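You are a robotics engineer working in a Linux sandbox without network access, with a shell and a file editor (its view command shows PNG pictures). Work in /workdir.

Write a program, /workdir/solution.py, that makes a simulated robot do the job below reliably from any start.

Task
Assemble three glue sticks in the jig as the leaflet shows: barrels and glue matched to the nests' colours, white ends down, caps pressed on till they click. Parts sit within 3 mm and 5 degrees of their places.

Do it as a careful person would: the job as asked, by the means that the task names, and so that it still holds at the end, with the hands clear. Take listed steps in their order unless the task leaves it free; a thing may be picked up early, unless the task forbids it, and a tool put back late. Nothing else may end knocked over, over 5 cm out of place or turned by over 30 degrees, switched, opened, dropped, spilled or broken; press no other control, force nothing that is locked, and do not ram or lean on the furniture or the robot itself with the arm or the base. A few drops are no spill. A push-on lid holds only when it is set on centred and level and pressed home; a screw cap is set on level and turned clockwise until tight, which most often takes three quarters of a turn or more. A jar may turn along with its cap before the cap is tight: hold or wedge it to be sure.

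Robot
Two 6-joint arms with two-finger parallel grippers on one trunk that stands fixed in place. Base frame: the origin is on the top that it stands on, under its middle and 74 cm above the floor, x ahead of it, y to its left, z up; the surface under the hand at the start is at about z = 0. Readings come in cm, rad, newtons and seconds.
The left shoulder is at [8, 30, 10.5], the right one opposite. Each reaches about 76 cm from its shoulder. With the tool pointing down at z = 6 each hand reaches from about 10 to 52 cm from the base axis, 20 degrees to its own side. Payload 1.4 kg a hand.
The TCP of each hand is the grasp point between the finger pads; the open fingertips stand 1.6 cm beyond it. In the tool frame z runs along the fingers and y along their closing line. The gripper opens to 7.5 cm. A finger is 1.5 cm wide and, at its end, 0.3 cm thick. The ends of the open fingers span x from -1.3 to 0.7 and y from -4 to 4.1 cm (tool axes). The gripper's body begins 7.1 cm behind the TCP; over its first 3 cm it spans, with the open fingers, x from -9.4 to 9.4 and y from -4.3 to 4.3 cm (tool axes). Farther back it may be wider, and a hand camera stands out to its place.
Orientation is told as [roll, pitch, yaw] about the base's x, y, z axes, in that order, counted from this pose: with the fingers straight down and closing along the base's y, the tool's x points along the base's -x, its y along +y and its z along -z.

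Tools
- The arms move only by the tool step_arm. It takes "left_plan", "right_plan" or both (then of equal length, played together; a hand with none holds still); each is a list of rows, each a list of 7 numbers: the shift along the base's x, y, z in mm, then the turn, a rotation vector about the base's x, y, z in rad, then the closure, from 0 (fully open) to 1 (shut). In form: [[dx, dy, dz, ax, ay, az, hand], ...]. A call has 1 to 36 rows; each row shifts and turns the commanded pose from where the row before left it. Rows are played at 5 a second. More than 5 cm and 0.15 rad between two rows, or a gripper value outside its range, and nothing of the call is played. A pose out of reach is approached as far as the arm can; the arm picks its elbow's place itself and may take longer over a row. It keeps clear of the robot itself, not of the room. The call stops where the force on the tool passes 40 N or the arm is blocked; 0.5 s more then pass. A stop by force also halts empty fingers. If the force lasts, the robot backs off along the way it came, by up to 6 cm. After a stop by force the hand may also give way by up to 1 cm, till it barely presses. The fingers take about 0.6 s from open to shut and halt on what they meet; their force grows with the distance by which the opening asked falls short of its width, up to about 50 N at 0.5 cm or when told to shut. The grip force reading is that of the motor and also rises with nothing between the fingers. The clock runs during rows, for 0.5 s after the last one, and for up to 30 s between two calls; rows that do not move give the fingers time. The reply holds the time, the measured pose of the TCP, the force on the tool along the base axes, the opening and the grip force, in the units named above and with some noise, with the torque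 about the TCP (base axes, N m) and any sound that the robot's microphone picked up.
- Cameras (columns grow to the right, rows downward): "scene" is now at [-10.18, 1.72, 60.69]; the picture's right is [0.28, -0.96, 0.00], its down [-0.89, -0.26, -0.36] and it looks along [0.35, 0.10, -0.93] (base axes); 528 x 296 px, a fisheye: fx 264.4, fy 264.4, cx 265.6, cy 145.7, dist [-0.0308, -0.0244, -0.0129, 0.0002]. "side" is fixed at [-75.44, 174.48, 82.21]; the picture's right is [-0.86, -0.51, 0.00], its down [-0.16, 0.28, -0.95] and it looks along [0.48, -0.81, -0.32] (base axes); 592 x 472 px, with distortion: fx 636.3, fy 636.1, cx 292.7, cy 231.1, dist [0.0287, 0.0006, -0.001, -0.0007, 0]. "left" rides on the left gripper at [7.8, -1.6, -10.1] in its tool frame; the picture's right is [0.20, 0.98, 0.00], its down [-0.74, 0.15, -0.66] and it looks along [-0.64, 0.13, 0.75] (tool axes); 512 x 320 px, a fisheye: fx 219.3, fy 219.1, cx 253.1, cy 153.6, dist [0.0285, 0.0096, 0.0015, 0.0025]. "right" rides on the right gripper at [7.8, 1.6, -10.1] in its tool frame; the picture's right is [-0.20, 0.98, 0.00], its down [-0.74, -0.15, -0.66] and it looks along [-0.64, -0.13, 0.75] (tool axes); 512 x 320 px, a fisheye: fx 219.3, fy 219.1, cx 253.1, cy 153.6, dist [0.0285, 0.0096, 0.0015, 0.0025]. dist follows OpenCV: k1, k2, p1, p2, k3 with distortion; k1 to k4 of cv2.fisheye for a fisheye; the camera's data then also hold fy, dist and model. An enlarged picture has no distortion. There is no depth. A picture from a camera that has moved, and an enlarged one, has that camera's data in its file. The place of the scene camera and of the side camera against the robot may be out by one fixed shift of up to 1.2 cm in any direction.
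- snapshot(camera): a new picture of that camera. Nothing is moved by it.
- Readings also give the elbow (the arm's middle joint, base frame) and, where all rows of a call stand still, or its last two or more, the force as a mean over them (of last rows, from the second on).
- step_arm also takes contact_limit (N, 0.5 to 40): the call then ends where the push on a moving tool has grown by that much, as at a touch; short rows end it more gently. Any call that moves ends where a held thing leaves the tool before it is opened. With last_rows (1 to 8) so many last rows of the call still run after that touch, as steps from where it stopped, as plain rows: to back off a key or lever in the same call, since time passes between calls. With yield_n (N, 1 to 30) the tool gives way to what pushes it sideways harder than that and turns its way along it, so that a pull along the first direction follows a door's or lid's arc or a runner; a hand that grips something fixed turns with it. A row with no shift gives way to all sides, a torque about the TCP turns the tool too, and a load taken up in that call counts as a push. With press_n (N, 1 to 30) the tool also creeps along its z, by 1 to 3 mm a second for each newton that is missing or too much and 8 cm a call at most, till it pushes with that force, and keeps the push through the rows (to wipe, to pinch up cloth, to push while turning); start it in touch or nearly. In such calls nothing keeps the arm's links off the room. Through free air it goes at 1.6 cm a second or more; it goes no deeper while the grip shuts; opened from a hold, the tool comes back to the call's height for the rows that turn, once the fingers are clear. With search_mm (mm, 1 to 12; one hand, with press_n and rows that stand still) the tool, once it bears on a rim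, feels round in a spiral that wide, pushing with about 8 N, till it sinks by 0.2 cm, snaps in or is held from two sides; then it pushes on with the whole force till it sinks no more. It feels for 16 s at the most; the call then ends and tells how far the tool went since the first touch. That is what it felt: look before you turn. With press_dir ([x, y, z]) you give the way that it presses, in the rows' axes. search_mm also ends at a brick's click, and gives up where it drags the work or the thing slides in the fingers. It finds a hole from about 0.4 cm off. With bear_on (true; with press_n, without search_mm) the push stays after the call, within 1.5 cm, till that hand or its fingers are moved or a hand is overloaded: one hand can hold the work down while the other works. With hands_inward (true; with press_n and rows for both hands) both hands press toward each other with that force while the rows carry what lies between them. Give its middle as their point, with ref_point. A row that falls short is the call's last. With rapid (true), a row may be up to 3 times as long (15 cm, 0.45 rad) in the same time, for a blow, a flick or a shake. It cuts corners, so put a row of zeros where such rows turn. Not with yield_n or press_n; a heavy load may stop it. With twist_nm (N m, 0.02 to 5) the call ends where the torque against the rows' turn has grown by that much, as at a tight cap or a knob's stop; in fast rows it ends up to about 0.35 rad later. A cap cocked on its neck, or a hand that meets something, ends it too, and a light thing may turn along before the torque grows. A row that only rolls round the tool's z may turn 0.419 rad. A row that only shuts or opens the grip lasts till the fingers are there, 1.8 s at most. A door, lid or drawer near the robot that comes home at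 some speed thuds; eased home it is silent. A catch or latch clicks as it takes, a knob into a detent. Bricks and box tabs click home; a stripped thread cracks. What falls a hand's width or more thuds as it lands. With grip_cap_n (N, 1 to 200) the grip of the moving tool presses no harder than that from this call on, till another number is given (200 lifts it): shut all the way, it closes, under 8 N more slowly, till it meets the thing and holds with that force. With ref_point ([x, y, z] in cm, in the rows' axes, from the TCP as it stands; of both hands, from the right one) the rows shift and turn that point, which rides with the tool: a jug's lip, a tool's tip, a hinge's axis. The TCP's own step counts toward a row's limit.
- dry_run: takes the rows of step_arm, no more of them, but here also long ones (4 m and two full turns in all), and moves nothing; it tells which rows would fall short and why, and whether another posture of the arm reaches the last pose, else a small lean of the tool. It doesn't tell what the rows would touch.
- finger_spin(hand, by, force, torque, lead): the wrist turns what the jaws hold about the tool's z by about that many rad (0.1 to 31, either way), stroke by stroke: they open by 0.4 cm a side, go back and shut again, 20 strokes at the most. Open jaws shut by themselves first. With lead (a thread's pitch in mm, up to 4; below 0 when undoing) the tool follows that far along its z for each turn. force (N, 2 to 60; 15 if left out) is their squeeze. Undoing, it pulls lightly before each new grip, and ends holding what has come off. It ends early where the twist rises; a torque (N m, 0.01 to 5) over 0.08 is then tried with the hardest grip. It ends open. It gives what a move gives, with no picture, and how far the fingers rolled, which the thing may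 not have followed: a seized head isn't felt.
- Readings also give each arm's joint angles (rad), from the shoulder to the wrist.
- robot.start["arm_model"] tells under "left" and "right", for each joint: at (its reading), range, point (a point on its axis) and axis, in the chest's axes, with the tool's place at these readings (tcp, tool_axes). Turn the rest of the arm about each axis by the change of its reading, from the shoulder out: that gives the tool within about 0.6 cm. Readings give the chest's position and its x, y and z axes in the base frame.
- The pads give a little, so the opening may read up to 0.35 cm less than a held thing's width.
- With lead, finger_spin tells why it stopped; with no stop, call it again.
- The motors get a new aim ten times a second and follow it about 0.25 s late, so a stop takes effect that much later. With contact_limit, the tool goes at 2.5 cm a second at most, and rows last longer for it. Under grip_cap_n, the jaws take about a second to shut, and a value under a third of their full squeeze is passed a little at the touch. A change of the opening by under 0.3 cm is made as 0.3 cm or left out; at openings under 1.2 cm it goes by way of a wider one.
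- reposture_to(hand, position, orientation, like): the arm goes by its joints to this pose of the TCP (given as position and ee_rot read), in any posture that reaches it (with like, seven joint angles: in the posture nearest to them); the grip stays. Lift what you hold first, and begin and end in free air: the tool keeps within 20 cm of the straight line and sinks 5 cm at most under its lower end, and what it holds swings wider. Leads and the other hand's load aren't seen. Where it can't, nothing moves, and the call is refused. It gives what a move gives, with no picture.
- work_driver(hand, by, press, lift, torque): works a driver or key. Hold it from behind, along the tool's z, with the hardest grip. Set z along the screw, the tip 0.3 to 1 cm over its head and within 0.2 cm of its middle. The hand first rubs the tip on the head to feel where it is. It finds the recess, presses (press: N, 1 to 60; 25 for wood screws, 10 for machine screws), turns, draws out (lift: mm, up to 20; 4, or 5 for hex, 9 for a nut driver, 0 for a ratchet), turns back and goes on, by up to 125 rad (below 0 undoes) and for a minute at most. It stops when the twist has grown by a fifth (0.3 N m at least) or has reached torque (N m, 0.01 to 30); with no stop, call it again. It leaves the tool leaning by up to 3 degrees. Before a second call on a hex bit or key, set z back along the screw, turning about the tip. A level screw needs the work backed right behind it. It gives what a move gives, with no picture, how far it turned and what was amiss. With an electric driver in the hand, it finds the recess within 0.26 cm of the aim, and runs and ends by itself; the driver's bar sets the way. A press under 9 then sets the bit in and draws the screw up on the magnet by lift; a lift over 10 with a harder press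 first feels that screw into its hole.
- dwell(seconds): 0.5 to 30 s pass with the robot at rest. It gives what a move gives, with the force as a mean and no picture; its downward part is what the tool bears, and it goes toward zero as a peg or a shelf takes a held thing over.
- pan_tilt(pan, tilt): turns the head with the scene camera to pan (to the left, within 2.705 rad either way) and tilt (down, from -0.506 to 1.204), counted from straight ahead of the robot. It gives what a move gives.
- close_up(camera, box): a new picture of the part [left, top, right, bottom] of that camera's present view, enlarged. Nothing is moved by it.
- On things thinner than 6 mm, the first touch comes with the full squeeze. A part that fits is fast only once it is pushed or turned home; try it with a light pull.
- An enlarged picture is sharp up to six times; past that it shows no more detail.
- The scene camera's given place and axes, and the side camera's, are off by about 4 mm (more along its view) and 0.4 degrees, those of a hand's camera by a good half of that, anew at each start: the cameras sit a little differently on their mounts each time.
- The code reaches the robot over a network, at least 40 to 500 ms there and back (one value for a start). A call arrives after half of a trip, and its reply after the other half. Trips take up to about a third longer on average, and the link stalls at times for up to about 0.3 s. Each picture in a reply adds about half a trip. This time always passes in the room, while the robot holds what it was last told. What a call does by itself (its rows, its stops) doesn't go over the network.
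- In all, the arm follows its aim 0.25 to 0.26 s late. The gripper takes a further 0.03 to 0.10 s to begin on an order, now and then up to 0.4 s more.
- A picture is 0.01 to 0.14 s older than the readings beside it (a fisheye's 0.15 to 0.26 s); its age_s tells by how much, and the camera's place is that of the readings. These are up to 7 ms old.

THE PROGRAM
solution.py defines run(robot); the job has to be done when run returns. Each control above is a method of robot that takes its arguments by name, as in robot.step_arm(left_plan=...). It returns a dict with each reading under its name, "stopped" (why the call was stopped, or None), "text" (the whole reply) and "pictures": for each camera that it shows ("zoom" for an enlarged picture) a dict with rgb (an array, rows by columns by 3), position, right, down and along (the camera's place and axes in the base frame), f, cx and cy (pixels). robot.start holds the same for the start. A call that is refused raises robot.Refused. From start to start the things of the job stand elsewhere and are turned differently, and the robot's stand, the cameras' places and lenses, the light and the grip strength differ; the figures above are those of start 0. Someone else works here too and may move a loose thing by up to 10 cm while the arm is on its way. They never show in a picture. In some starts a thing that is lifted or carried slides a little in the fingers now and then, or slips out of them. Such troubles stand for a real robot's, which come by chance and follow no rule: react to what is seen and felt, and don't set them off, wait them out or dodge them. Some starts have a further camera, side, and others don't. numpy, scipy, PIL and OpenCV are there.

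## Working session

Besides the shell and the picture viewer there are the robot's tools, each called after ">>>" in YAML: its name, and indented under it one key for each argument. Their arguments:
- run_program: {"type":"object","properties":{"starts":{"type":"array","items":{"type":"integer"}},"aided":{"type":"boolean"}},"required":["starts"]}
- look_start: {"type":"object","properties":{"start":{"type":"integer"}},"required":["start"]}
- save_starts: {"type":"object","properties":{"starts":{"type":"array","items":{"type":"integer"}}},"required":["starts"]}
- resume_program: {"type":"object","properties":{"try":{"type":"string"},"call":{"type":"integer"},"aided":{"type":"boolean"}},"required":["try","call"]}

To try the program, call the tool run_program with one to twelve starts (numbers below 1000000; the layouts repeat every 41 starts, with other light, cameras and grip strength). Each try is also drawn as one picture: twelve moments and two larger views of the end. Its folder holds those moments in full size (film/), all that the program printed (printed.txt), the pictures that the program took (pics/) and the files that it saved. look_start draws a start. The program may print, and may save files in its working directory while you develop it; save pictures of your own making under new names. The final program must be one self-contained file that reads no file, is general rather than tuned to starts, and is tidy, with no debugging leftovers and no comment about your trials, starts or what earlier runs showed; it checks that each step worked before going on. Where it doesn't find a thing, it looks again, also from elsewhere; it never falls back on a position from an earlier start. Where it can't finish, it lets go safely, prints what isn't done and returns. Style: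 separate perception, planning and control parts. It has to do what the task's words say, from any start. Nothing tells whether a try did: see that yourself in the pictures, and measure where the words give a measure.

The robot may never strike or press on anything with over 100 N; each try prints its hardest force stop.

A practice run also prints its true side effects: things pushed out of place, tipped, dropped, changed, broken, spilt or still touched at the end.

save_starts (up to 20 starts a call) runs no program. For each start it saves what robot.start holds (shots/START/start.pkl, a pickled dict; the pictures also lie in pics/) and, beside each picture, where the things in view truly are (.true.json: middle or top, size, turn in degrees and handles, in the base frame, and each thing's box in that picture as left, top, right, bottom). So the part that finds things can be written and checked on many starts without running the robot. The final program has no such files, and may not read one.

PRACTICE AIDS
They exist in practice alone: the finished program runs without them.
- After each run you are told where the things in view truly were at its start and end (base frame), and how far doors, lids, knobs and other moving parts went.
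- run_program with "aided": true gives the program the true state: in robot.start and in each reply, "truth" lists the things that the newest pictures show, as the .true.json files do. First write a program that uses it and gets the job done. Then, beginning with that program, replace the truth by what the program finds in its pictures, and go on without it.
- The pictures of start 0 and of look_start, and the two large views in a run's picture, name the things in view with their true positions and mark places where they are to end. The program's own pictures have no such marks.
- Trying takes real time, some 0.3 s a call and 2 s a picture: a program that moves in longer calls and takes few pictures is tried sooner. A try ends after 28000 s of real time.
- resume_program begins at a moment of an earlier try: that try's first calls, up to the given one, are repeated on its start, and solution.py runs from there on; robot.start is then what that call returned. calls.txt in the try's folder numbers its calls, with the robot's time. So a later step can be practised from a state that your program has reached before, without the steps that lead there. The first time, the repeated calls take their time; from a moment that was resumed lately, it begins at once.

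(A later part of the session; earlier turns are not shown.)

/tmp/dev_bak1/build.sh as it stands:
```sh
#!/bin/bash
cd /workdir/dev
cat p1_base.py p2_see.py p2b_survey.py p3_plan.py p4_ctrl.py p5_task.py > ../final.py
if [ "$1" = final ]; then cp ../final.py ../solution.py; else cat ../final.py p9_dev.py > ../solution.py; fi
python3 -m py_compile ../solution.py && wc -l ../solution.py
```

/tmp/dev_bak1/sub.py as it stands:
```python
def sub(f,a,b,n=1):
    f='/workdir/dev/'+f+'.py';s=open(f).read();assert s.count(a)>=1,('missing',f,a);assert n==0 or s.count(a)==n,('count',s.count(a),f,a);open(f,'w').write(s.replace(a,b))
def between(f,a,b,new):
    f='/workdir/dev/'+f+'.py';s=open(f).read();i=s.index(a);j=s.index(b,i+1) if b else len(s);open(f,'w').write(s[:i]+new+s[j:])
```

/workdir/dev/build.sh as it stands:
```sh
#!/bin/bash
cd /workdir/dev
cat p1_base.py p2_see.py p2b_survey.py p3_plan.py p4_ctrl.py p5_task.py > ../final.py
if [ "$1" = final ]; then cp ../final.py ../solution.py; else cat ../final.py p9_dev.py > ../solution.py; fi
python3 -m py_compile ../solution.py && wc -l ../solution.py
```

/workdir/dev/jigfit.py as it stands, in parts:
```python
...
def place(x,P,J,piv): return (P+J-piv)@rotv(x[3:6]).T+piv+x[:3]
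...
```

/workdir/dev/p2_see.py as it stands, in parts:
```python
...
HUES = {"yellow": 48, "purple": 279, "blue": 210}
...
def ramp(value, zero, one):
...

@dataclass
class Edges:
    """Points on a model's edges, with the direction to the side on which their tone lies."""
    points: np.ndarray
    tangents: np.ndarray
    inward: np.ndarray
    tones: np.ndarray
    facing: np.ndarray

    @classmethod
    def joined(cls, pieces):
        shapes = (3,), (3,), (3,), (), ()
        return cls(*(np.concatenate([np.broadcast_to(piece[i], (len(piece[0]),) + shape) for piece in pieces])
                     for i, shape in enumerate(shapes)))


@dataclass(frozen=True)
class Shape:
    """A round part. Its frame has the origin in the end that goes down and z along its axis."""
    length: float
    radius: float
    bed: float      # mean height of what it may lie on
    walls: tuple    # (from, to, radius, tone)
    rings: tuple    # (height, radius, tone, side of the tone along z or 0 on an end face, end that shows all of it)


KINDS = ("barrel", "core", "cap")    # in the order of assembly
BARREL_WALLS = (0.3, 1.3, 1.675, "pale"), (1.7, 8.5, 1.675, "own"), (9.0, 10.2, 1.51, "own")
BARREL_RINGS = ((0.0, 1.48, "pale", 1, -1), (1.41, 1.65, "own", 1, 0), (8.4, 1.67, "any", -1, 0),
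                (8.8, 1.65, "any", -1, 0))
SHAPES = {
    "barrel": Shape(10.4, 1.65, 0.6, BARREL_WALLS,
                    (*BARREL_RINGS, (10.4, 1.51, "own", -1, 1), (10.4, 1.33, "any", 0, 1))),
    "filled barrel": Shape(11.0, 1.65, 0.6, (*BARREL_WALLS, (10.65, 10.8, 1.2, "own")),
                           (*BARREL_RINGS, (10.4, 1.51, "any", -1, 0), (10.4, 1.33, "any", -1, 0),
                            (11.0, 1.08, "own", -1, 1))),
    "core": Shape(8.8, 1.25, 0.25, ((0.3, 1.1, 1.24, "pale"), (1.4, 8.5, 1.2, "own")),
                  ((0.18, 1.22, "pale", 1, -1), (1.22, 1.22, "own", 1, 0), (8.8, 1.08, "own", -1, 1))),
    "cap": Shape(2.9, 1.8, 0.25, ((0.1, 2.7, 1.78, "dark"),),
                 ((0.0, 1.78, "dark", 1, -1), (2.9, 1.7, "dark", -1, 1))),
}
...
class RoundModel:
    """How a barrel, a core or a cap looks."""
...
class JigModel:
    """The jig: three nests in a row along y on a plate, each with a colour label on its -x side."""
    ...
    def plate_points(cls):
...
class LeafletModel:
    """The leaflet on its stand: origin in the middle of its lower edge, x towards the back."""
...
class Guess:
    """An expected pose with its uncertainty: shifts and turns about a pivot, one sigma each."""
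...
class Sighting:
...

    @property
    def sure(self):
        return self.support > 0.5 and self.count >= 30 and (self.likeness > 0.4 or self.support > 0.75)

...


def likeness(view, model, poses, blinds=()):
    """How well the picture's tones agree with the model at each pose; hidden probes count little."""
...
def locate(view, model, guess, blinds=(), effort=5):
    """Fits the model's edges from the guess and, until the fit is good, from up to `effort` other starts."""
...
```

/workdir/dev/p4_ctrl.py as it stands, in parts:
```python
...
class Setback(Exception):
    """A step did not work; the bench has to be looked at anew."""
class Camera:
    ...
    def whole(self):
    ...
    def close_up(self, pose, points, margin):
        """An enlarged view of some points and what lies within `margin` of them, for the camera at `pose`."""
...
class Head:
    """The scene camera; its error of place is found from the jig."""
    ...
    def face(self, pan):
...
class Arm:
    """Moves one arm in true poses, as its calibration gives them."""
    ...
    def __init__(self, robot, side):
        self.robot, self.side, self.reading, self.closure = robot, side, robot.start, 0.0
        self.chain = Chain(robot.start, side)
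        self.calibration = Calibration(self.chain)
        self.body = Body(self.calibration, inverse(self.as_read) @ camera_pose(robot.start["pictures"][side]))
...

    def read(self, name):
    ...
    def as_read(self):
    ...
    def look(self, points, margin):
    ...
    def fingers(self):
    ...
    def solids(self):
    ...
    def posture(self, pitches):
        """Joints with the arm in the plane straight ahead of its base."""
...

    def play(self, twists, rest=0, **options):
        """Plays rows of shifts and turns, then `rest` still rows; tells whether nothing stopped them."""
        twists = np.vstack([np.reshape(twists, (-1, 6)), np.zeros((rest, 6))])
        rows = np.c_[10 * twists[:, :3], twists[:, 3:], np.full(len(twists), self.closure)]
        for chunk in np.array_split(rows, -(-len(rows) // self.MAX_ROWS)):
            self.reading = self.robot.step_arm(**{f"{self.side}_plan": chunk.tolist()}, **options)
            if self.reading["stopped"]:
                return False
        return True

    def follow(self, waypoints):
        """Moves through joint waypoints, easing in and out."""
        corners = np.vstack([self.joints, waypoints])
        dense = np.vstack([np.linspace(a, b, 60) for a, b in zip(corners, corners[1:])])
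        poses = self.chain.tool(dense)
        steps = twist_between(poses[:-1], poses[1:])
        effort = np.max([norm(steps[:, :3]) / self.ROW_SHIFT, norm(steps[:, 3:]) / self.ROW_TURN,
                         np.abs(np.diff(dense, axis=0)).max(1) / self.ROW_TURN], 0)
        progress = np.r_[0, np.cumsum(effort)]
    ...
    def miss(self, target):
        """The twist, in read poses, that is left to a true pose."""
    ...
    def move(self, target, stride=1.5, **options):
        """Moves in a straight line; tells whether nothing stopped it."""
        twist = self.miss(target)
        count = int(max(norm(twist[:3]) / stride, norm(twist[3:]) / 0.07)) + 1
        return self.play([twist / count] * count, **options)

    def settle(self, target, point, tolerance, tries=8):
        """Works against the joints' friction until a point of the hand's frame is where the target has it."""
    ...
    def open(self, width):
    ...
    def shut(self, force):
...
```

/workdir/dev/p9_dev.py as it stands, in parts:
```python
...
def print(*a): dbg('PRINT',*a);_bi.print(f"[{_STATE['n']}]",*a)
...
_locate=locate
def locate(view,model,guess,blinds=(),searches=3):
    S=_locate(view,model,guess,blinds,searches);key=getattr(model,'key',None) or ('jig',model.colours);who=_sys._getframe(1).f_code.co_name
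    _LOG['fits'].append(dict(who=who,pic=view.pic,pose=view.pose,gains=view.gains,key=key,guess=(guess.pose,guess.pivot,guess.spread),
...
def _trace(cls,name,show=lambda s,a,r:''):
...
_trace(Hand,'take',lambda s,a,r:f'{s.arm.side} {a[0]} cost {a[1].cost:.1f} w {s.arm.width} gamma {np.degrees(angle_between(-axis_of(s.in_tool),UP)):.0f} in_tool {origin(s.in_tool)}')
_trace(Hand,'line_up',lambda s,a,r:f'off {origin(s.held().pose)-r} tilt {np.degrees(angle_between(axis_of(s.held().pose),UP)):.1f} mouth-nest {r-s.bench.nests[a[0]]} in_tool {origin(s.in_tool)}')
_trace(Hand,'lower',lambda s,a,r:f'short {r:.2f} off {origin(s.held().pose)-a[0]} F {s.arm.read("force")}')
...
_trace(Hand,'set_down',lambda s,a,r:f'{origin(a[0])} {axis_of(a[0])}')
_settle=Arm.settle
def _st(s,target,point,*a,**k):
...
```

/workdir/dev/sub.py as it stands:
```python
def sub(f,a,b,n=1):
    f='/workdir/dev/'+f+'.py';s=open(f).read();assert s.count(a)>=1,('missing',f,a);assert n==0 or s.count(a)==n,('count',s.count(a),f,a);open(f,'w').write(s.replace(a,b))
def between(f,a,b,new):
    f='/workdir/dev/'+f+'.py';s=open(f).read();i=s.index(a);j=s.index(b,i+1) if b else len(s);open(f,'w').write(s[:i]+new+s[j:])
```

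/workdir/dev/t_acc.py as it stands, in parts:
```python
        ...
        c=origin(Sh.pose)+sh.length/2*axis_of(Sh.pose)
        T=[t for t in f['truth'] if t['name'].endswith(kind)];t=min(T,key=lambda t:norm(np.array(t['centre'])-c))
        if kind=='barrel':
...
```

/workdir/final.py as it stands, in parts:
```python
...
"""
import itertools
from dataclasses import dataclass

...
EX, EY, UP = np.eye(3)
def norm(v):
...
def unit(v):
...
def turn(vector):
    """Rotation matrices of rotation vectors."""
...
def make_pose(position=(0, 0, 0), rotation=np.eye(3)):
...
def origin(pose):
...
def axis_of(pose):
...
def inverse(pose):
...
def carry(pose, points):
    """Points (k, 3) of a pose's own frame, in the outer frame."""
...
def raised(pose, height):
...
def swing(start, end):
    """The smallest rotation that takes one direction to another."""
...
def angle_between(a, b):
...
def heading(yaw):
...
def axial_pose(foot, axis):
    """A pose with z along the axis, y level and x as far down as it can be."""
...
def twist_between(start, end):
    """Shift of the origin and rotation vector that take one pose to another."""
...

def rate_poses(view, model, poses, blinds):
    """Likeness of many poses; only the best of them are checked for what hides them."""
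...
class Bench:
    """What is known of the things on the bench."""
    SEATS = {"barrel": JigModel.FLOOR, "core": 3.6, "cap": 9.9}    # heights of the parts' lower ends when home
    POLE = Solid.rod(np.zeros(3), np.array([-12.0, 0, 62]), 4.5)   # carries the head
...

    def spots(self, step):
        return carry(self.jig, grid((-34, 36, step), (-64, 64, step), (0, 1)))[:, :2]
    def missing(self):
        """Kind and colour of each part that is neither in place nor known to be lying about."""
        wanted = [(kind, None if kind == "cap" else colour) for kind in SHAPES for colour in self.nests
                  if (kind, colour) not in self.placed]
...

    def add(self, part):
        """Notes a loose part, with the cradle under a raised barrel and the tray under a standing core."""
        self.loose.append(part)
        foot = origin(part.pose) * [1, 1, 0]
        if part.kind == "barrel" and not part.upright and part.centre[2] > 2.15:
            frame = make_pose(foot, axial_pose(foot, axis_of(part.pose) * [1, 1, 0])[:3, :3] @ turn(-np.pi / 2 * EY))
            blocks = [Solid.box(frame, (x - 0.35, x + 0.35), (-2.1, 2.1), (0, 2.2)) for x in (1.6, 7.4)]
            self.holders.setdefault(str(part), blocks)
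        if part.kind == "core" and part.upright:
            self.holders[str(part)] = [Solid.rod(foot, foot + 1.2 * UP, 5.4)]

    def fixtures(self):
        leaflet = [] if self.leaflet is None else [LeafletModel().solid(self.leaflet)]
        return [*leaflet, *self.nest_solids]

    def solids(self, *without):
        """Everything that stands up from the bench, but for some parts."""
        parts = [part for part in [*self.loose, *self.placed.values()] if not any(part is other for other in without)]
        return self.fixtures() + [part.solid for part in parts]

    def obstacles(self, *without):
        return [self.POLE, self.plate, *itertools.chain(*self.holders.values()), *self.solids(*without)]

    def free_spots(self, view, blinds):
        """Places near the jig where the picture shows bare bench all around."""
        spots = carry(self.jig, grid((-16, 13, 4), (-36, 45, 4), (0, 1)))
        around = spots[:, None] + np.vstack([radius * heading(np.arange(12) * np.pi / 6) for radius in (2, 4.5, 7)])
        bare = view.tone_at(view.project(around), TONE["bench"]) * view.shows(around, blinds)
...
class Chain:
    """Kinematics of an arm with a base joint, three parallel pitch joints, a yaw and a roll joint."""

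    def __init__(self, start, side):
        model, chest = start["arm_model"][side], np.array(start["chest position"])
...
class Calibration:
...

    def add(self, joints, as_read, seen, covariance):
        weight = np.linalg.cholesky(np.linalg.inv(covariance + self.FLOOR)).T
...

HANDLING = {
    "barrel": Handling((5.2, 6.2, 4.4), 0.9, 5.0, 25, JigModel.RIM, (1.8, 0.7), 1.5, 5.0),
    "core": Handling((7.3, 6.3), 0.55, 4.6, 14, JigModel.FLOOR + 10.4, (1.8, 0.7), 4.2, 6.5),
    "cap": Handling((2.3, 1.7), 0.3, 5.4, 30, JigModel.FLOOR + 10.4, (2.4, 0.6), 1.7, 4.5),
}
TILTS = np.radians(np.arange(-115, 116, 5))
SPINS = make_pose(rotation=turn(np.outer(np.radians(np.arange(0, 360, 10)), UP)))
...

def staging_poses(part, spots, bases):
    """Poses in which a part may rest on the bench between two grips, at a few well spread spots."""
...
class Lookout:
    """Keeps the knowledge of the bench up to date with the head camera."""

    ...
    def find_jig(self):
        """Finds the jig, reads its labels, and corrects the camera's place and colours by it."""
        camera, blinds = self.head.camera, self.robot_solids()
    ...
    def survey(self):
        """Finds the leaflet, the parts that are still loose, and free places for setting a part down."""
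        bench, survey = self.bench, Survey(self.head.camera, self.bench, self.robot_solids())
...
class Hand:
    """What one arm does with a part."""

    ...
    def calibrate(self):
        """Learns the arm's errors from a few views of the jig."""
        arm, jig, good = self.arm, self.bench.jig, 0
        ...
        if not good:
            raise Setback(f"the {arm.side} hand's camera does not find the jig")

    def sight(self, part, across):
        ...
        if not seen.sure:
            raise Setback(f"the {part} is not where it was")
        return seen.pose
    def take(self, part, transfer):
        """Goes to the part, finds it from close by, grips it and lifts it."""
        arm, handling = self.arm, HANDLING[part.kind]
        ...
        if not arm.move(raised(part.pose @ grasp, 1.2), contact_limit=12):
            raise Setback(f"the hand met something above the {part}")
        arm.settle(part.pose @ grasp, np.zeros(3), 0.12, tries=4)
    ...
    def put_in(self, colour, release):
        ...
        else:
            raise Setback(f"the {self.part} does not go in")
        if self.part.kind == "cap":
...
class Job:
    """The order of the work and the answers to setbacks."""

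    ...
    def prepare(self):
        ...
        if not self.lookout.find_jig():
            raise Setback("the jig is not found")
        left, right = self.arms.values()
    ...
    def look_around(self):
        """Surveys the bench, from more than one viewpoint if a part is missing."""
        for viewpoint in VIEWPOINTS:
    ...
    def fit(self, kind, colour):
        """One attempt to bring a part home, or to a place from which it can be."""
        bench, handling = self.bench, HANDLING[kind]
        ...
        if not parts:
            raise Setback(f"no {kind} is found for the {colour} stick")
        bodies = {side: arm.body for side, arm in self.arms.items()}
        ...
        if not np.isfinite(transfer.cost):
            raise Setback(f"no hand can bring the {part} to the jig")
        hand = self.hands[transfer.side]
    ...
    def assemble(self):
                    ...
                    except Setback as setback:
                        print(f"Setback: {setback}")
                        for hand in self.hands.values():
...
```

```bash
cd /workdir; python3 - <<'EOF'
exec(open('dev/sub.py').read())
sub('p2_see','(8.4, 1.67, "any", -1, 0)','(8.4, 1.69, "any", -1, 0)')
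# ---------- survey / bench
sub('p2b_survey','SEATS = {"barrel": JigModel.FLOOR, "core": 3.6, "cap": 9.9}','SEATS = {"barrel": JigModel.FLOOR, "core": 3.4, "cap": 10.05}')
sub('p2b_survey','for kind in SHAPES for colour in self.nests','for kind in KINDS for colour in self.nests')
between('p2b_survey','    def add(self, part):','    def fixtures(self):','''    def add(self, part):
        """Notes a loose part, with the cradle under a raised barrel and the tray around three parts in a row."""
        self.loose.append(part)
        if part.kind == "barrel" and not part.upright and part.centre[2] > 2.15:
            frame = level_frame(origin(part.pose), axis_of(part.pose))
            blocks = [Solid.box(frame, (x - 0.35, x + 0.35), (-2.1, 2.1), (0, 2.2)) for x in (1.6, 7.4)]
            self.holders.setdefault(str(part), blocks)
        row = np.array([other.centre for other in self.loose if other.kind == part.kind and other.upright])
        if len(row) == 3:
            _, spreads, ways = np.linalg.svd((row - row.mean(0)) * [1, 1, 0])
            if 7.5 < spreads[0] < 9.5 and spreads[1] < 0.8:
                frame = level_frame(row.mean(0), ways[0])
                rims = [((-10, 10), side * np.array([3.6, 4])) for side in (-1, 1)]
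                rims += [(side * np.array([9.6, 10]), (-4, 4)) for side in (-1, 1)]
                self.holders.setdefault(part.kind, [Solid.box(frame, xs, ys, (0, 1.2)) for xs, ys in rims])

    def remove(self, part):
        self.loose = [other for other in self.loose if other is not part]

    def seen_in_seat(self, view, kind, colour, blinds, shift=np.zeros(3)):
        """The part as a view shows it in or on its stick, or None; `shift` is the view's known error."""
        part = self.seated(kind, colour)
        guess = part.moved_to(make_pose(shift) @ part.pose).guess(0.15, 0.4, 0.015)
        seen = locate(view, part.model, guess, blinds + self.solids(self.placed.get((kind, colour))))
        return part.moved_to(make_pose(-shift) @ seen.pose) if seen.sure else None

''')
sub('p2b_survey','''def rate_poses(''','''def level_frame(point, direction):
    """The pose on the bench under a point, with x along a direction."""
    return level_poses(np.array([*point[:2], np.arctan2(direction[1], direction[0])]))


def rate_poses(''')
# ---------- planning
sub('p3_plan','''    """Kinematics of an arm with a base joint, three parallel pitch joints, a yaw and a roll joint."""
''','''    """Kinematics of an arm with a base joint, three parallel pitch joints, a yaw and a roll joint."""
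    STIFFNESS = np.array([8000, 8000, 8000, 1000, 1000, 1000])    # N cm per rad
''')
sub('p3_plan','''    def add(self, joints, as_read, seen, covariance):''','''    def lead_for(self, joints, point, force):
        """How far each joint's aim has to lead for the soft arm to exert a force at a point."""
        torques = [np.cross(point - carry(link, [at])[0], force) @ link[:3, :3] @ axis
                   for link, at, axis in zip(self.links(joints), self.chain.points, self.chain.axes)]
        return torques / self.chain.STIFFNESS

    def add(self, joints, as_read, seen, covariance):''')
between('p3_plan','HANDLING = {','TILTS =','''HANDLING = {
    "barrel": Handling((5.2, 6.2, 4.4), 0.9, 5.0, 25, JigModel.RIM, (1.6, 0.5), 1.5, 5.0),
    "core": Handling((7.3, 6.3), 0.55, 4.6, 18, JigModel.FLOOR + 10.4, (1.6, 0.5), 3.6, 6.0),
    "cap": Handling((2.3, 1.7), 0.3, 5.4, 32, JigModel.FLOOR + 10.4, (2.4, 0.5), 1.55, 4.5),
}
''')
between('p3_plan','@dataclass\nclass Transfer:','def staging_poses','''@dataclass
class Transfer:
    """One way to take a part for putting it somewhere; the poses are the hand's."""
    side: str
    cost: float
    above: np.ndarray
    grasp: np.ndarray


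def posture_cost(body, poses, obstacles, opening):
    """Cost of hand poses: small with room to spare, high with hardly any, infinite with none."""
    joints = body.calibration.joints_for(poses)
    margin, cost = body.calibration.chain.margin(joints), np.full(poses.shape[:-2], np.inf)
    usable = margin > 0.03
    if usable.any():
        gap, margin = body.clearance(joints[usable], obstacles, opening), margin[usable]
        tight = (gap < 0.1) | (margin < JOINT_MARGIN)
        cost[usable] = np.where(gap > -0.15, 2 * ramp(gap, 1.6, 0) ** 2 + 2 * ramp(margin, 0.4, 0) ** 2 + 8 * tight, np.inf)
    return cost


def stance_options(body, poses, obstacles, handling, in_jig):
    """Cost of each hand pose at a part, and the pose from which the hand comes down to it."""
    slant = np.abs(poses[..., 2, 1])
    tried = (slant < 0.3) & (in_jig | (angle_between(axis_of(poses), -UP) < 1.25))
    cost, above = np.full(slant.shape, np.inf), poses.copy()
    cost[tried] = posture_cost(body, poses[tried], obstacles, handling.opening)
    usable = np.isfinite(cost)
    if usable.any():
        rise, leans = (handling.rise, [0.0]) if in_jig else (LIFT, [0.0, -0.17, -0.34])    # a lean eases the wrist
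        ways = [[raised(poses[usable], share * rise) @ make_pose(rotation=turn(share * lean * EY)) for share in (0.5, 1)]
                for lean in leans]
        costs = np.array([0.4 * sum(posture_cost(body, stop, obstacles, handling.opening) for stop in way) + abs(lean)
                          for lean, way in zip(leans, ways)])
        cost[usable] += costs.min(0)
        above[usable] = np.array([way[1] for way in ways])[costs.argmin(0), np.arange(usable.sum())]
    outward = unit((origin(poses) - body.calibration.chain.points[0]) * [1, 1, 0])
    return cost + 6 * slant + (1.5 if in_jig else 0.2) * np.sum(poses[..., :3, 1] * outward, -1) ** 2, above


def spins_of(pose):
    """A round part's pose, turned about its axis in steps."""
    return axial_pose(origin(pose), axis_of(pose)) @ SPINS


def grips(kind):
    """Hand poses (height, tilt) in a part's frame; a flat grip is shallow, to spare the fingertips."""
    points = np.array(HANDLING[kind].heights)[:, None, None] * UP - np.outer(np.sin(TILTS) ** 3, EX) * 0.7
    return make_pose(points, tool_rotation(np.zeros_like(TILTS), TILTS))


class GripTable:
    """For each arm and each grip of a part, the best way for the hand to stand and what it costs."""

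    def __init__(self, bodies, part, obstacles, in_jig=False):
        handling, self.sides, rows = HANDLING[part.kind], list(bodies), []
        poses = spins_of(part.pose) @ grips(part.kind)[:, :, None]
        for side, body in bodies.items():
            cost, above = stance_options(body, poses, obstacles[side], handling, in_jig)
            best = (*np.indices(cost.shape[:2]), cost.argmin(-1))
            rows.append((cost[best], poses[best], above[best]))
        self.cost, self.poses, self.above = map(np.array, zip(*rows))
        self.cost += 0.2 * np.arange(len(handling.heights))[:, None] + in_jig * 1.5 * np.abs(TILTS - handling.tilt)

    def transfer_to(self, target):
        """The cheapest transfer from this pose of the part to another."""
        total = self.cost + target.cost
        best = np.unravel_index(total.argmin(), total.shape)
        return Transfer(self.sides[best[0]], total[best], self.above[best], self.poses[best])


''')
# ---------- control
sub('p4_ctrl','''        self.chain = Chain(robot.start, side)
''','''        self.chain, self.aim = Chain(robot.start, side), self.as_read
''')
between('p4_ctrl','    def play(self','    def follow(self','''    def play(self, twists, rest=0, **options):
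        """Plays rows of shifts and turns, then `rest` still rows; tells whether nothing stopped them."""
        twists = np.vstack([np.reshape(twists, (-1, 6)), np.zeros((rest, 6))])
        for chunk in np.array_split(twists, -(-len(twists) // self.MAX_ROWS)):
            rows = np.c_[10 * chunk[:, :3], chunk[:, 3:], np.full(len(chunk), self.closure)]
            self.reading = self.robot.step_arm(**{f"{self.side}_plan": rows.tolist()}, **options)
            if self.reading["stopped"]:
                self.aim = self.as_read
                return False
            for twist in chunk:
                self.aim = motion(twist, origin(self.aim)) @ self.aim
        return True

    def glide(self, twist, stride=1.5, **options):
        count = int(max(norm(twist[:3]) / stride, norm(twist[3:]) / 0.07)) + 1
        return self.play([twist / count] * count, **options)

''')
sub('p4_ctrl','''        twist = self.miss(target)
        count = int(max(norm(twist[:3]) / stride, norm(twist[3:]) / 0.07)) + 1
        return self.play([twist / count] * count, **options)
''','''        return self.glide(self.miss(target), stride, **options)

    @property
    def held_up(self):
        """How far the hand stays above its aim."""
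        return self.as_read[2, 3] - self.aim[2, 3]

    def lean(self, joints, point, forces):
        """Aims past a posture so that the hand exerts these forces, one a row, at a point."""
        aims = self.chain.tool(np.array([joints + self.calibration.lead_for(joints, point, force) for force in forces]))
        return self.glide(twist_between(self.aim, aims[0])) and (
            len(aims) == 1 or self.play(twist_between(aims[:-1], aims[1:])))

    def relax(self):
        """Brings the aim back to where the hand is, so that it stops pushing."""
        for _ in range(3):
            lag = twist_between(self.aim, self.as_read)
            if norm(lag[:3]) > 0.35 or norm(lag[3:]) > 0.02:
                self.glide(lag, 1.0)
''')
EOF
cat > dev/p5_task.py <<'EOF'
# ======================================================================================
# The job
# ======================================================================================

VIEWPOINTS = ((0.0, Arm.REARED), (-0.8, Arm.AHEAD), (0.8, Arm.AHEAD))    # pan of the head, posture of the arms


class Lookout:
    """Keeps the knowledge of the bench up to date with the head camera."""

    def __init__(self, head, arms):
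        self.head, self.arms, self.bench, self.staging = head, arms, None, []

    def robot_solids(self):
        return [Bench.POLE_FOOT, *itertools.chain(*(arm.solids() for arm in self.arms.values()))]

    def find_jig(self):
        """Finds the jig, reads its labels, and corrects the camera's place and colours by it."""
        camera, blinds = self.head.camera, self.robot_solids()
        view = camera.whole()
        rough, _ = find_fixture(view, JigModel(), grid((16, 44, 0.9), (-40, 40, 0.9), (-0.4, 0.45, 0.1)), blinds)
        view = camera.close_up(view.pose, carry(rough, JigModel.plate_points()), 4)
        guess = Guess(rough, 0.7 * np.eye(3), [0.004 * EX, 0.004 * EY, 0.04 * UP])
        seen = locate(view, JigModel(), guess, blinds)
        if seen.sure:
            jig = level_frame(origin(seen.pose), seen.pose[:3, 0])
            self.bench, camera.gains = Bench(jig, read_labels(view, seen.pose)), white_gains(view, seen.pose)
            self.head.error = make_pose(origin(jig) - origin(seen.pose))
        return seen.sure

    def survey(self):
        """Finds the leaflet, the parts that are still loose, and free places for setting a part down."""
        bench, survey = self.bench, Survey(self.head.camera, self.bench, self.robot_solids())
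        blinds = survey.robot_solids + bench.nest_solids
        if bench.leaflet is None or likeness(survey.whole, LeafletModel(), bench.leaflet, blinds) < 0.6:
            places = grid((26, 58, 1.2), (-46, 46, 1.5), (-0.6, 0.65, 0.075))
            leaflet, score = find_fixture(survey.whole, LeafletModel(), places, blinds)
            bench.leaflet = leaflet if score > 0.5 else bench.leaflet
        survey.update()
        if self.head.pan == 0:
            self.staging = bench.free_spots(survey.whole, survey.blinds())

    def seen_in_seat(self, kind, colour):
        camera = self.head.camera
        view = camera.close_up(camera.whole().pose, [self.bench.nests[colour] + 7 * UP], 7)
        return self.bench.seen_in_seat(view, kind, colour, self.robot_solids())


class Hand:
    """What one arm does with a part."""

    def __init__(self, arm, other, bench):
        self.arm, self.other, self.bench = arm, other, bench
        self.part = self.in_tool = None
        self.shift = np.zeros(3)    # from where a stick is to where this hand's camera last had it

    def obstacles(self, *without):
        return self.bench.obstacles(*without) + self.other.solids()

    def travel(self, joints):
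        self.arm.travel(joints, self.obstacles(), load_balls(self.part.shape, self.in_tool) if self.part else ())

    def park(self, pitches):
        if np.abs(self.arm.posture(pitches) - self.arm.joints).max() > 0.1:
            self.travel(self.arm.posture(pitches))

    def calibrate(self):
        """Learns the arm's errors from a few views of the jig."""
        arm, jig, good = self.arm, self.bench.jig, 0
        for joints in plan_views(arm.body, jig, self.obstacles(), 6):
            self.travel(joints)
            doubt = 0.3 if good else 1.0
            view = arm.look(carry(jig, JigModel.plate_points()), 2 + 3 * doubt)
            guess = Guess(jig, 0.9 * doubt * np.eye(3), 0.045 * doubt * np.eye(3), view.eye)
            seen = locate(view, self.bench.jig_model, guess, arm.fingers() + [part.solid for part in self.bench.loose])
            if seen.sure and seen.support > 0.7:
                arm.calibration.add(arm.joints, arm.camera_as_read, jig @ inverse(seen.pose) @ view.pose, seen.covariance)
                arm.camera.gains = arm.camera.gains if good else white_gains(view, seen.pose)
                good += 1
            if good == 3:
                break
        if not good:
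            raise Setback(f"the {arm.side} hand's camera does not find the jig")

    def sight(self, part, across):
        """Corrects the part's pose from close by; a part that is not there is struck off."""
        view = self.arm.look(carry(part.pose, [(0, 0, 0), (0, 0, part.shape.length)]), part.shape.radius + 2.5 * across)
        guess = part.guess(across, 0.3, 0.015, 0.1 * across)
        seen = locate(view, part.model, guess, self.arm.fingers() + self.bench.solids(part))
        if not seen.sure or norm(part.moved_to(seen.pose).centre - part.centre) > 2:
            self.bench.remove(part)
            raise Setback(f"the {part} is not where it was")
        part.pose = seen.pose

    def take(self, part, transfer):
        """Goes to the part, finds it from close by, grips it and lifts it."""
        arm, handling = self.arm, HANDLING[part.kind]
        arm.open(handling.opening)
        self.travel(arm.calibration.joints_for(transfer.above))
        above, grasp = inverse(part.pose) @ transfer.above, inverse(part.pose) @ transfer.grasp
        self.sight(part, 0.7)
        arm.settle(part.pose @ above, np.zeros(3), 0.2, tries=3)
        self.sight(part, 0.3)
        self.bench.remove(part)
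        if not arm.move(raised(part.pose @ grasp, 1.2), contact_limit=12):
            arm.move(part.pose @ above)
            raise Setback(f"the hand met something above the {part}")
        arm.settle(part.pose @ grasp, np.zeros(3), 0.12, tries=4)
        arm.shut(handling.force)
        if self.fits(part):
            self.part, self.in_tool = part, inverse(grasp)
        else:
            arm.open(handling.opening)
        arm.move(part.pose @ above)
        if not self.part:
            raise Setback(f"the fingers missed the {part}")
        self.measure_grip()

    def fits(self, part):
        return abs(self.arm.width + 0.15 - 2 * part.shape.radius) < 0.35

    def check_grip(self):
        if not self.fits(self.part):
            part, self.part = self.part, None
            raise Setback(f"the {part} has slipped out of the fingers")

    def held(self):
        return self.part.moved_to(self.arm.pose @ self.in_tool)

    def measure_grip(self, view=None):
        """Finds how the part sits in the fingers, where it may have slid or turned."""
        self.check_grip()
        hand, expected = self.arm.pose, self.held().pose
        x, y, z = hand[:3, :3].T
        for doubt in (1.2, 4.0):
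            view = view or self.arm.look([origin(hand), origin(expected)], 3 + doubt)
            turns = [0.05 * doubt * y, 0.012 * np.cross(y, axis_of(expected))]
            guess = Guess(expected, [0.3 * doubt * x, 0.15 * y, 0.3 * doubt * z], turns, origin(hand))
            seen, view = locate(view, self.part.model, guess, self.arm.fingers()), None
            if seen.sure:
                self.in_tool = inverse(hand) @ seen.pose
                return
        raise Setback(f"the {self.part} is not seen in the fingers")

    def carry_to(self, pose, in_jig, *without):
        """Carries the part to above a pose, turned about its axis as suits the arm."""
        poses = spins_of(pose) @ inverse(self.in_tool)
        cost, above = stance_options(self.arm.body, poses, self.obstacles(*without), HANDLING[self.part.kind], in_jig)
        if not np.isfinite(cost.min()):
            raise Setback(f"the {self.part} cannot be brought there with this grip")
        self.travel(self.arm.calibration.joints_for(above[cost.argmin()]))
        self.check_grip()

    def hand_pose_for(self, foot, axis=UP):
        """The hand pose, near the present one, that gives the held part this lower end and axis."""
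        now = self.held().pose
        return make_pose(foot, swing(axis_of(now), axis) @ now[:3, :3]) @ inverse(self.in_tool)

    def find_mouth(self, view, colour, doubt):
        """Corrects `shift` by the nest or barrel that takes the held part; tells whether it was seen."""
        bench, kind = self.bench, self.part.kind
        blinds, pivot = self.arm.fingers() + [self.held().solid], self.mouth(colour)
        if kind == "barrel":
            pose, model, tilt = bench.jig, bench.jig_model, 0.005
            blinds += [part.solid for part in [*bench.placed.values(), *bench.loose]]
        else:
            pose, tilt = bench.placed["barrel", colour].pose, 0.01
            model = RoundModel("barrel" if kind == "core" else "filled barrel", colour)
            blinds += bench.solids(*bench.stick(colour))
        guess = Guess(make_pose(self.shift) @ pose, doubt * np.eye(3), tilt * np.eye(3), pivot)
        seen = locate(view, model, guess, blinds)
        if seen.sure:
            self.shift = self.shift + carry(seen.pose @ inverse(guess.pose), [pivot])[0] - pivot
        return seen.sure

    def mouth(self, colour):
        """The middle of the rim that the held part goes into or over."""
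        return self.bench.nests[colour] + HANDLING[self.part.kind].mouth * UP + self.shift

    def line_up(self, colour):
        """Brings the part's lower end over the mouth by eye, step by step."""
        arm, gaps, found = self.arm, HANDLING[self.part.kind].gaps, False
        for gap in (*gaps, gaps[-1], gaps[-1]):
            ends = carry(self.held().pose, [(0, 0, 0), (0, 0, self.part.shape.length)])
            view = arm.look([self.mouth(colour) - 2.5 * UP, *ends], 2.6)
            self.measure_grip(view)
            found |= self.find_mouth(view, colour, 0.1 if found else 0.3)
            off = origin(self.held().pose) - self.mouth(colour)
            if found and norm(off[:2]) < 0.07 and off[2] < gaps[-1] + 0.3:
                return
            height = gap if found else gaps[0]
            arm.settle(self.hand_pose_for(self.mouth(colour) + height * UP), origin(self.in_tool), 0.04)
        if not found:
            raise Setback(f"the place for the {self.part} is not seen")

    def lower(self, foot, axis=UP):
        """Lowers the part until its end is at a point or it bears on something; tells how far it is short."""
        for step in range(12):
            height = (origin(self.held().pose) - foot)[2]
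            if height < 0.15 or self.arm.held_up > 0.8:
                break
            self.arm.move(self.hand_pose_for(foot + max(height - (0.45 if step < 3 else 0.8), 0) * UP, axis), 0.5)
        self.arm.relax()
        self.check_grip()
        return (origin(self.held().pose) - foot)[2]

    def rock(self):
        """Leans lightly on the part and rocks it, to ease it past an edge."""
        forces = 1.2 * heading(np.arange(13) * np.pi / 3) - 3.5 * UP
        self.arm.lean(self.arm.joints, origin(self.held().pose), forces)
        self.arm.relax()

    def insert(self, colour):
        """Lowers the lined-up part; tells whether it is well in."""
        depth = HANDLING[self.part.kind].depth
        foot = self.mouth(colour) - depth * UP
        short = self.lower(foot)
        if short > depth - 0.9:
            self.rock()
            short = self.lower(foot)
        return short < depth - 0.9 and norm((origin(self.held().pose) - foot)[:2]) < 0.7

    def press(self):
        """Presses the cap straight down, harder and harder; tells whether it snapped on."""
        arm, joints, point = self.arm, self.arm.joints, self.held().centre
        for force in range(7, 50, 3):
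            free = arm.lean(joints, point, [-force * UP])
            snapped = arm.heard("snap", "click")
            if snapped or not free:
                break
        arm.relax()
        return snapped

    def put_in(self, colour):
        """Puts the part in or on its stick and withdraws; tells whether all felt and sounded right."""
        arm, kind, handling = self.arm, self.part.kind, HANDLING[self.part.kind]
        self.shift = np.zeros(3)
        under = self.bench.stick(colour) if kind == "cap" else ()
        self.carry_to(make_pose(self.mouth(colour) - handling.depth * UP), True, *under)
        for _ in range(4):
            self.line_up(colour)
            if self.insert(colour):
                done = kind != "cap" or self.press() or self.press()
                self.let_go(handling.rise)
                return done
            arm.move(raised(arm.pose, 2.5))
        raise Setback(f"the {self.part} does not go in")

    def seen_in_seat(self, kind, colour):
        part = self.bench.seated(kind, colour)
        view = self.arm.look([part.centre, origin(part.pose) + part.shape.length * UP], 3.5)
        return self.bench.seen_in_seat(view, kind, colour, self.arm.fingers(), self.shift)

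    def set_down(self, pose):
        """Puts the part down in a pose on the bench or in its holder."""
        self.carry_to(pose, False)
        self.measure_grip()
        foot, axis = origin(pose), axis_of(pose)
        self.arm.settle(self.hand_pose_for(foot + 0.9 * UP, axis), np.zeros(3), 0.15, tries=4)
        self.lower(foot - 1.2 * UP, axis)
        self.bench.loose.append(self.part.moved_to(pose))
        self.let_go(4)

    def put_away(self, spots):
        """Frees the hand: the part goes back where it came from, or to a free place."""
        for pose in [self.part.pose, *staging_poses(self.part, spots, [self.arm.chain.points[0]])]:
            with contextlib.suppress(Setback):
                return self.part and self.set_down(pose)
        self.lower(origin(self.held().pose) * [1, 1, 0], axis_of(self.held().pose))
        self.let_go(4)

    def let_go(self, rise):
        self.arm.open(HANDLING[self.part.kind].opening)
        self.part = None
        self.arm.move(raised(self.arm.pose, rise))


class Job:
    """The order of the work and the answers to setbacks."""
    ATTEMPTS = 7    # for one part

    def __init__(self, robot):
        self.robot, self.head = robot, Head(robot)
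        self.arms = {side: Arm(robot, side) for side in ("left", "right")}
        self.lookout, self.hands = Lookout(self.head, self.arms), {}
        self.random = np.random.default_rng(0)

    @property
    def bench(self):
        return self.lookout.bench

    def prepare(self):
        """Finds the jig and the parts, and calibrates the arms."""
        for arm in self.arms.values():
            arm.follow([arm.posture(Arm.TUCKED), arm.posture(Arm.REARED)])
        for pan in (0.0, 0.3, -0.3):
            self.head.face(pan)
            if self.lookout.find_jig():
                break
        else:
            raise Setback("the jig is not found")
        left, right = self.arms.values()
        self.hands = {"left": Hand(left, right, self.bench), "right": Hand(right, left, self.bench)}
        self.look_around()
        for hand in self.hands.values():
            hand.calibrate()
            self.stand_back()

    def stand_back(self, viewpoint=VIEWPOINTS[0]):
        self.head.face(viewpoint[0])
        for hand in self.hands.values():
            hand.park(viewpoint[1])

    def look_around(self):
        """Surveys the bench, from more than one viewpoint if a part is missing."""
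        for viewpoint in VIEWPOINTS:
            self.stand_back(viewpoint)
            self.lookout.survey()
            if not self.bench.missing():
                break
        self.stand_back()

    def choose_transfer(self, kind, colour, variety):
        """The part to take, how, and where to set it down if it needs a new grip on the way."""
        bench, handling = self.bench, HANDLING[kind]
        parts = bench.loose_for(kind, colour)
        if not parts:
            raise Setback(f"no {kind} is found for the {colour} stick")
        bodies = {side: arm.body for side, arm in self.arms.items()}
        under = bench.stick(colour) if kind == "cap" else ()
        inside = parts[0].moved_to(make_pose(bench.nests[colour] + (handling.mouth - handling.depth) * UP))
        target = GripTable(bodies, inside, {side: hand.obstacles(*under) for side, hand in self.hands.items()}, True)
        target.cost += variety * self.random.random(target.cost.shape)
        around = [{side: hand.obstacles(part) for side, hand in self.hands.items()} for part in parts]
        sources = [GripTable(bodies, part, obstacles) for part, obstacles in zip(parts, around)]
        part, source, obstacles = min(zip(parts, sources, around), key=lambda option: option[1].transfer_to(target).cost)
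        transfer, stage = source.transfer_to(target), None
        if transfer.cost > 4.5:
            cost, first, pose = plan_relay(bodies, part, source, target, self.lookout.staging, obstacles)
            if cost + 1.5 < transfer.cost:
                transfer, stage = first, pose
        if not np.isfinite(transfer.cost):
            raise Setback(f"no hand can bring the {part} to the jig")
        return part, transfer, stage

    def advance(self, kind, colour, variety):
        """One attempt to bring a part home, or to a place from which it can be."""
        part, transfer, stage = self.choose_transfer(kind, colour, variety)
        hand = self.hands[transfer.side]
        hand.take(part, transfer)
        if stage is not None:
            return hand.set_down(stage)
        felt_right = hand.put_in(colour)
        seen = hand.seen_in_seat(kind, colour)
        self.stand_back()
        self.lookout.seen_in_seat(kind, colour)
        self.record(kind, colour, seen or self.lookout.seen_in_seat(kind, colour), felt_right)

    def record(self, kind, colour, seen, felt_right):
        """Notes a part that was seen in its stick as done, or as to be put in again."""
        home = self.bench.seated(kind, colour)
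        if felt_right and (seen is None or norm(seen.centre - home.centre) < 0.5):
            self.bench.placed[kind, colour] = home
        elif seen:
            self.bench.loose.append(seen)

    def recover(self):
        """After a setback: no hand keeps pushing or holding anything."""
        for hand in self.hands.values():
            with contextlib.suppress(Setback, self.robot.Refused):
                hand.arm.relax()
                if hand.part:
                    hand.put_away(self.lookout.staging)

    def assemble(self, kind):
        """Brings the parts of a kind home, in all sticks that are ready for them."""
        bench = self.bench
        ready = [colour for colour in bench.nests if len(bench.stick(colour)) == KINDS.index(kind)]
        attempts = dict.fromkeys(sorted(ready, key=lambda colour: bench.nests[colour][1]), 0)
        while due := [colour for colour, count in attempts.items()
                      if count < self.ATTEMPTS and (kind, colour) not in bench.placed]:
            colour = due[0]
            try:
                self.look_around()
                colour = min(due, key=lambda colour: (not bench.loose_for(kind, colour), attempts[colour] // 3))
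                self.advance(kind, colour, 0.5 * max(attempts[colour] - 1, 0))
            except (Setback, self.robot.Refused) as setback:
                print(f"Setback: {setback}")
                self.recover()
            attempts[colour] += 1

    def finish(self):
        """Clears the hands and tells what is not done."""
        self.recover()
        with contextlib.suppress(Setback, self.robot.Refused):
            self.stand_back()
        placed = self.bench.placed if self.bench else {}
        undone = [f"the {kind} of the {colour} stick" for colour in HUES for kind in KINDS if (kind, colour) not in placed]
        print(f"Not done: {', '.join(undone)}." if undone else "All three glue sticks are assembled.")


def run(robot):
    job = Job(robot)
    try:
        job.prepare()
        for kind in KINDS:
            job.assemble(kind)
    except (Setback, robot.Refused) as setback:
        print(f"Cannot go on: {setback}")
    job.finish()
EOF
python3 - <<'EOF'
exec(open('/workdir/dev/sub.py').read())
sub('p1_base','import itertools\n','import contextlib\nimport itertools\n')
sub('p2b_survey','''    def spots(self, step):''','''    def stick(self, colour):
        """The parts that are home in a stick."""
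        return [self.placed[kind, colour] for kind in KINDS if (kind, colour) in self.placed]

    def loose_for(self, kind, colour):
        return [part for part in self.loose if part.kind == kind and part.colour in (colour, None)]

    def spots(self, step):''')
sub('p4_ctrl','''    @property
    def joints(self):''','''    def heard(self, *sounds):
        lines = [line for line in self.reading["text"].splitlines() if line.startswith("heard")]
        return any(sound in line for sound in sounds for line in lines)

    @property
    def joints(self):''')
between('p9_dev',"_trace(Hand,'line_up'","_settle=Arm",'''_trace(Hand,'line_up',lambda s,a,r:f'off {origin(s.held().pose)-s.mouth(a[0])} tilt {np.degrees(angle_between(axis_of(s.held().pose),UP)):.1f} shift {s.shift} in_tool {origin(s.in_tool)}')
_trace(Hand,'lower',lambda s,a,r:f'short {r:.2f} off {origin(s.held().pose)-a[0]} F {s.arm.read("force")}')
_trace(Hand,'rock',lambda s,a,r:f'foot {origin(s.held().pose)}')
_trace(Hand,'press',lambda s,a,r:f'{r} foot {origin(s.held().pose)-s.shift} Fmax {max(c[3][s.arm.side+"_force"][2] for c in _LOG["calls"][-18:] if c[1]=="step_arm")} F {s.arm.read("force")}')
_trace(Hand,'set_down',lambda s,a,r:f'{origin(a[0])} {axis_of(a[0])}')
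_trace(Job,'record',lambda s,a,r:f'{a[0]} {a[1]} seen {a[2] and a[2].centre-s.bench.seated(a[0],a[1]).centre} felt {a[3]}')
_trace(Job,'choose_transfer',lambda s,a,r:f'{r[0]} {r[0].centre} {r[1].side} cost {r[1].cost:.1f} stage {None if r[2] is None else (origin(r[2]),axis_of(r[2]))}')
''')
sub('p9_dev',"def locate(view,model,guess,blinds=(),searches=3):\n    S=_locate(view,model,guess,blinds,searches)","def locate(view,model,guess,blinds=(),effort=5):\n    S=_locate(view,model,guess,blinds,effort)")
sub('p9_dev',"t['name'].endswith(kind)","t['name'].endswith(kind.split()[-1])")
EOF
dev/build.sh; grep -n "heard" runs/013_start17/printed.txt | head -3; python3 - <<'EOF'
import pickle
L=pickle.load(open('/workdir/runs/013_start17/log.pkl','rb'))
r=[c for c in L['calls'] if c[0]==406][0][3];print(repr(r['text'][-200:]));print([k for k in r])
EOF
```

```text
1826 ../solution.py
" turn about the tool's z of: [2.094, -2.269]\nchest position: [-0.01, 0.02, 10.49]\nchest axes: [[1.0, 0.0, 0.0002], [0.0, 1.0, -0.0001], [-0.0002, 0.0001, 1.0]]\nhead pan, tilt: [0.0, 0.949]\nheard: snap"
['stopped', 'text', 'clock', 'left_position', 'left_ee_rot', 'left_force', 'left_mean force', 'left_torque', 'left_grip_width', 'left_grasp_force', 'left_joint angles', 'left_elbow', 'right_position', 'right_ee_rot', 'right_force', 'right_mean force', 'right_torque', 'right_grip_width', 'right_grasp_force', 'right_joint angles', 'right_elbow', "right joints allow a turn about the tool's z of", 'chest position', 'chest axes', 'head pan, tilt', 'heard', 'truth']
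```

```bash
cd /workdir; python3 - <<'EOF'
import pickle
L=pickle.load(open('/workdir/runs/013_start17/log.pkl','rb'))
print([repr(c[3].get('heard')) for c in L['calls'] if c[0] in(405,406)])
exec(open('/workdir/dev/sub.py').read())
between('p4_ctrl','    def heard(self','    @property\n    def joints','''    def heard(self, *sounds):
        return any(sound in str(self.reading.get("heard")) for sound in sounds)

''')
EOF
dev/build.sh
```

```text
['None', "'snap'"]
1825 ../solution.py
```

>>> run_program:
  starts: [2,1]
  aided: true

```text
start 2: the program ran to its end; ended at 644 s after 462 calls; force stops 0; side effects: none; picture: runs/014_start2/film.png
truly, at the start (base frame, cm): yellow stick barrel middle [28.9, 17.5, 2.6], turned -90.0 degrees; yellow glue core middle [21.8, -29.6, 4.8], turned -73.0 degrees; purple stick barrel middle [28.9, 30.5, 2.6], turned -90.0 degrees; purple glue core middle [23.6, -35.3, 4.8], turned -73.0 degrees; blue stick barrel middle [28.9, 24.0, 2.6], turned -90.0 degrees; blue glue core middle [20.0, -23.8, 4.8], turned -73.0 degrees; jumbo stick cap middle [48.6, -28.2, 1.9], turned -120.0 degrees; jumbo stick cap middle [45.7, -33.4, 1.9], turned -120.0 degrees; jumbo stick cap middle [42.7, -38.6, 1.9], turned -120.0 degrees; stick cap tray middle [45.7, -33.4, 0.6], turned -120.0 degrees; glue core tray middle [21.8, -29.6, 0.6], turned -73.0 degrees; leaflet middle [45.8, 1.0, 13.3], turned -90.0 degrees
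truly, at the end (base frame, cm): yellow stick barrel middle [28.0, 2.5, 6.4], turned -127.0 degrees; yellow glue core middle [28.0, 2.6, 7.8], turned 17.0 degrees; purple stick barrel middle [28.0, -5.1, 6.4], turned -147.0 degrees; purple glue core middle [27.9, -5.1, 7.8], turned 2.0 degrees; blue stick barrel middle [28.0, -12.5, 6.4], turned -151.0 degrees; blue glue core middle [28.0, -12.5, 7.8], turned -62.0 degrees; jumbo stick cap middle [28.0, 2.5, 11.5], turned -70.0 degrees; jumbo stick cap middle [28.0, -12.5, 11.5], turned -90.0 degrees; jumbo stick cap middle [28.0, -5.1, 11.5], turned -67.0 degrees
[243] Setback: the purple core has slipped out of the fingers
[462] All three glue sticks are assembled.

start 1: the program ran to its end; ended at 843 s after 483 calls; force stops 0; side effects: none; picture: runs/014_start1/film.png
truly, at the start (base frame, cm): yellow stick barrel middle [28.9, 2.5, 2.6], turned -90.0 degrees; yellow glue core middle [11.7, -46.8, 4.8], turned -113.0 degrees; purple stick barrel middle [28.9, 15.5, 2.6], turned -90.0 degrees; purple glue core middle [9.4, -52.3, 4.8], turned -113.0 degrees; blue stick barrel middle [28.9, 9.0, 2.6], turned -90.0 degrees; blue glue core middle [14.0, -41.3, 4.8], turned -113.0 degrees; jumbo stick cap middle [44.3, -44.0, 1.9], turned -116.0 degrees; jumbo stick cap middle [41.7, -49.5, 1.9], turned -116.0 degrees; jumbo stick cap middle [39.1, -54.9, 1.9], turned -116.0 degrees; glue core tray middle [11.7, -46.8, 0.6], turned -113.0 degrees; stick cap tray middle [41.7, -49.5, 0.6], turned -116.0 degrees
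truly, at the end (base frame, cm): yellow stick barrel middle [28.0, -12.5, 6.4], turned -151.0 degrees; purple stick barrel middle [28.0, -20.0, 6.4], turned -150.0 degrees; purple glue core middle [28.0, -20.0, 7.8], turned 7.0 degrees; blue stick barrel middle [28.0, -27.5, 6.4], turned -152.0 degrees; jumbo stick cap middle [44.3, -44.0, 1.9], turned -116.0 degrees; jumbo stick cap middle [28.0, -27.5, 11.5], turned -49.0 degrees; jumbo stick cap middle [28.0, -12.5, 11.5], turned -4.0 degrees
[344] Setback: the cap is not where it was
[351] Setback: the cap is not where it was
[357] Setback: the cap is not where it was
[364] Setback: the cap is not where it was
[371] Setback: the cap is not where it was
[378] Setback: the cap is not where it was
[384] Setback: the cap is not where it was
[392] Setback: the cap is not where it was
[399] Setback: the cap is not where it was
[406] Setback: the cap is not where it was
[413] Setback: the cap is not where it was
[420] Setback: the cap is not where it was
[427] Setback: the cap is not where it was
[483] Not done: the cap of the purple stick.
```

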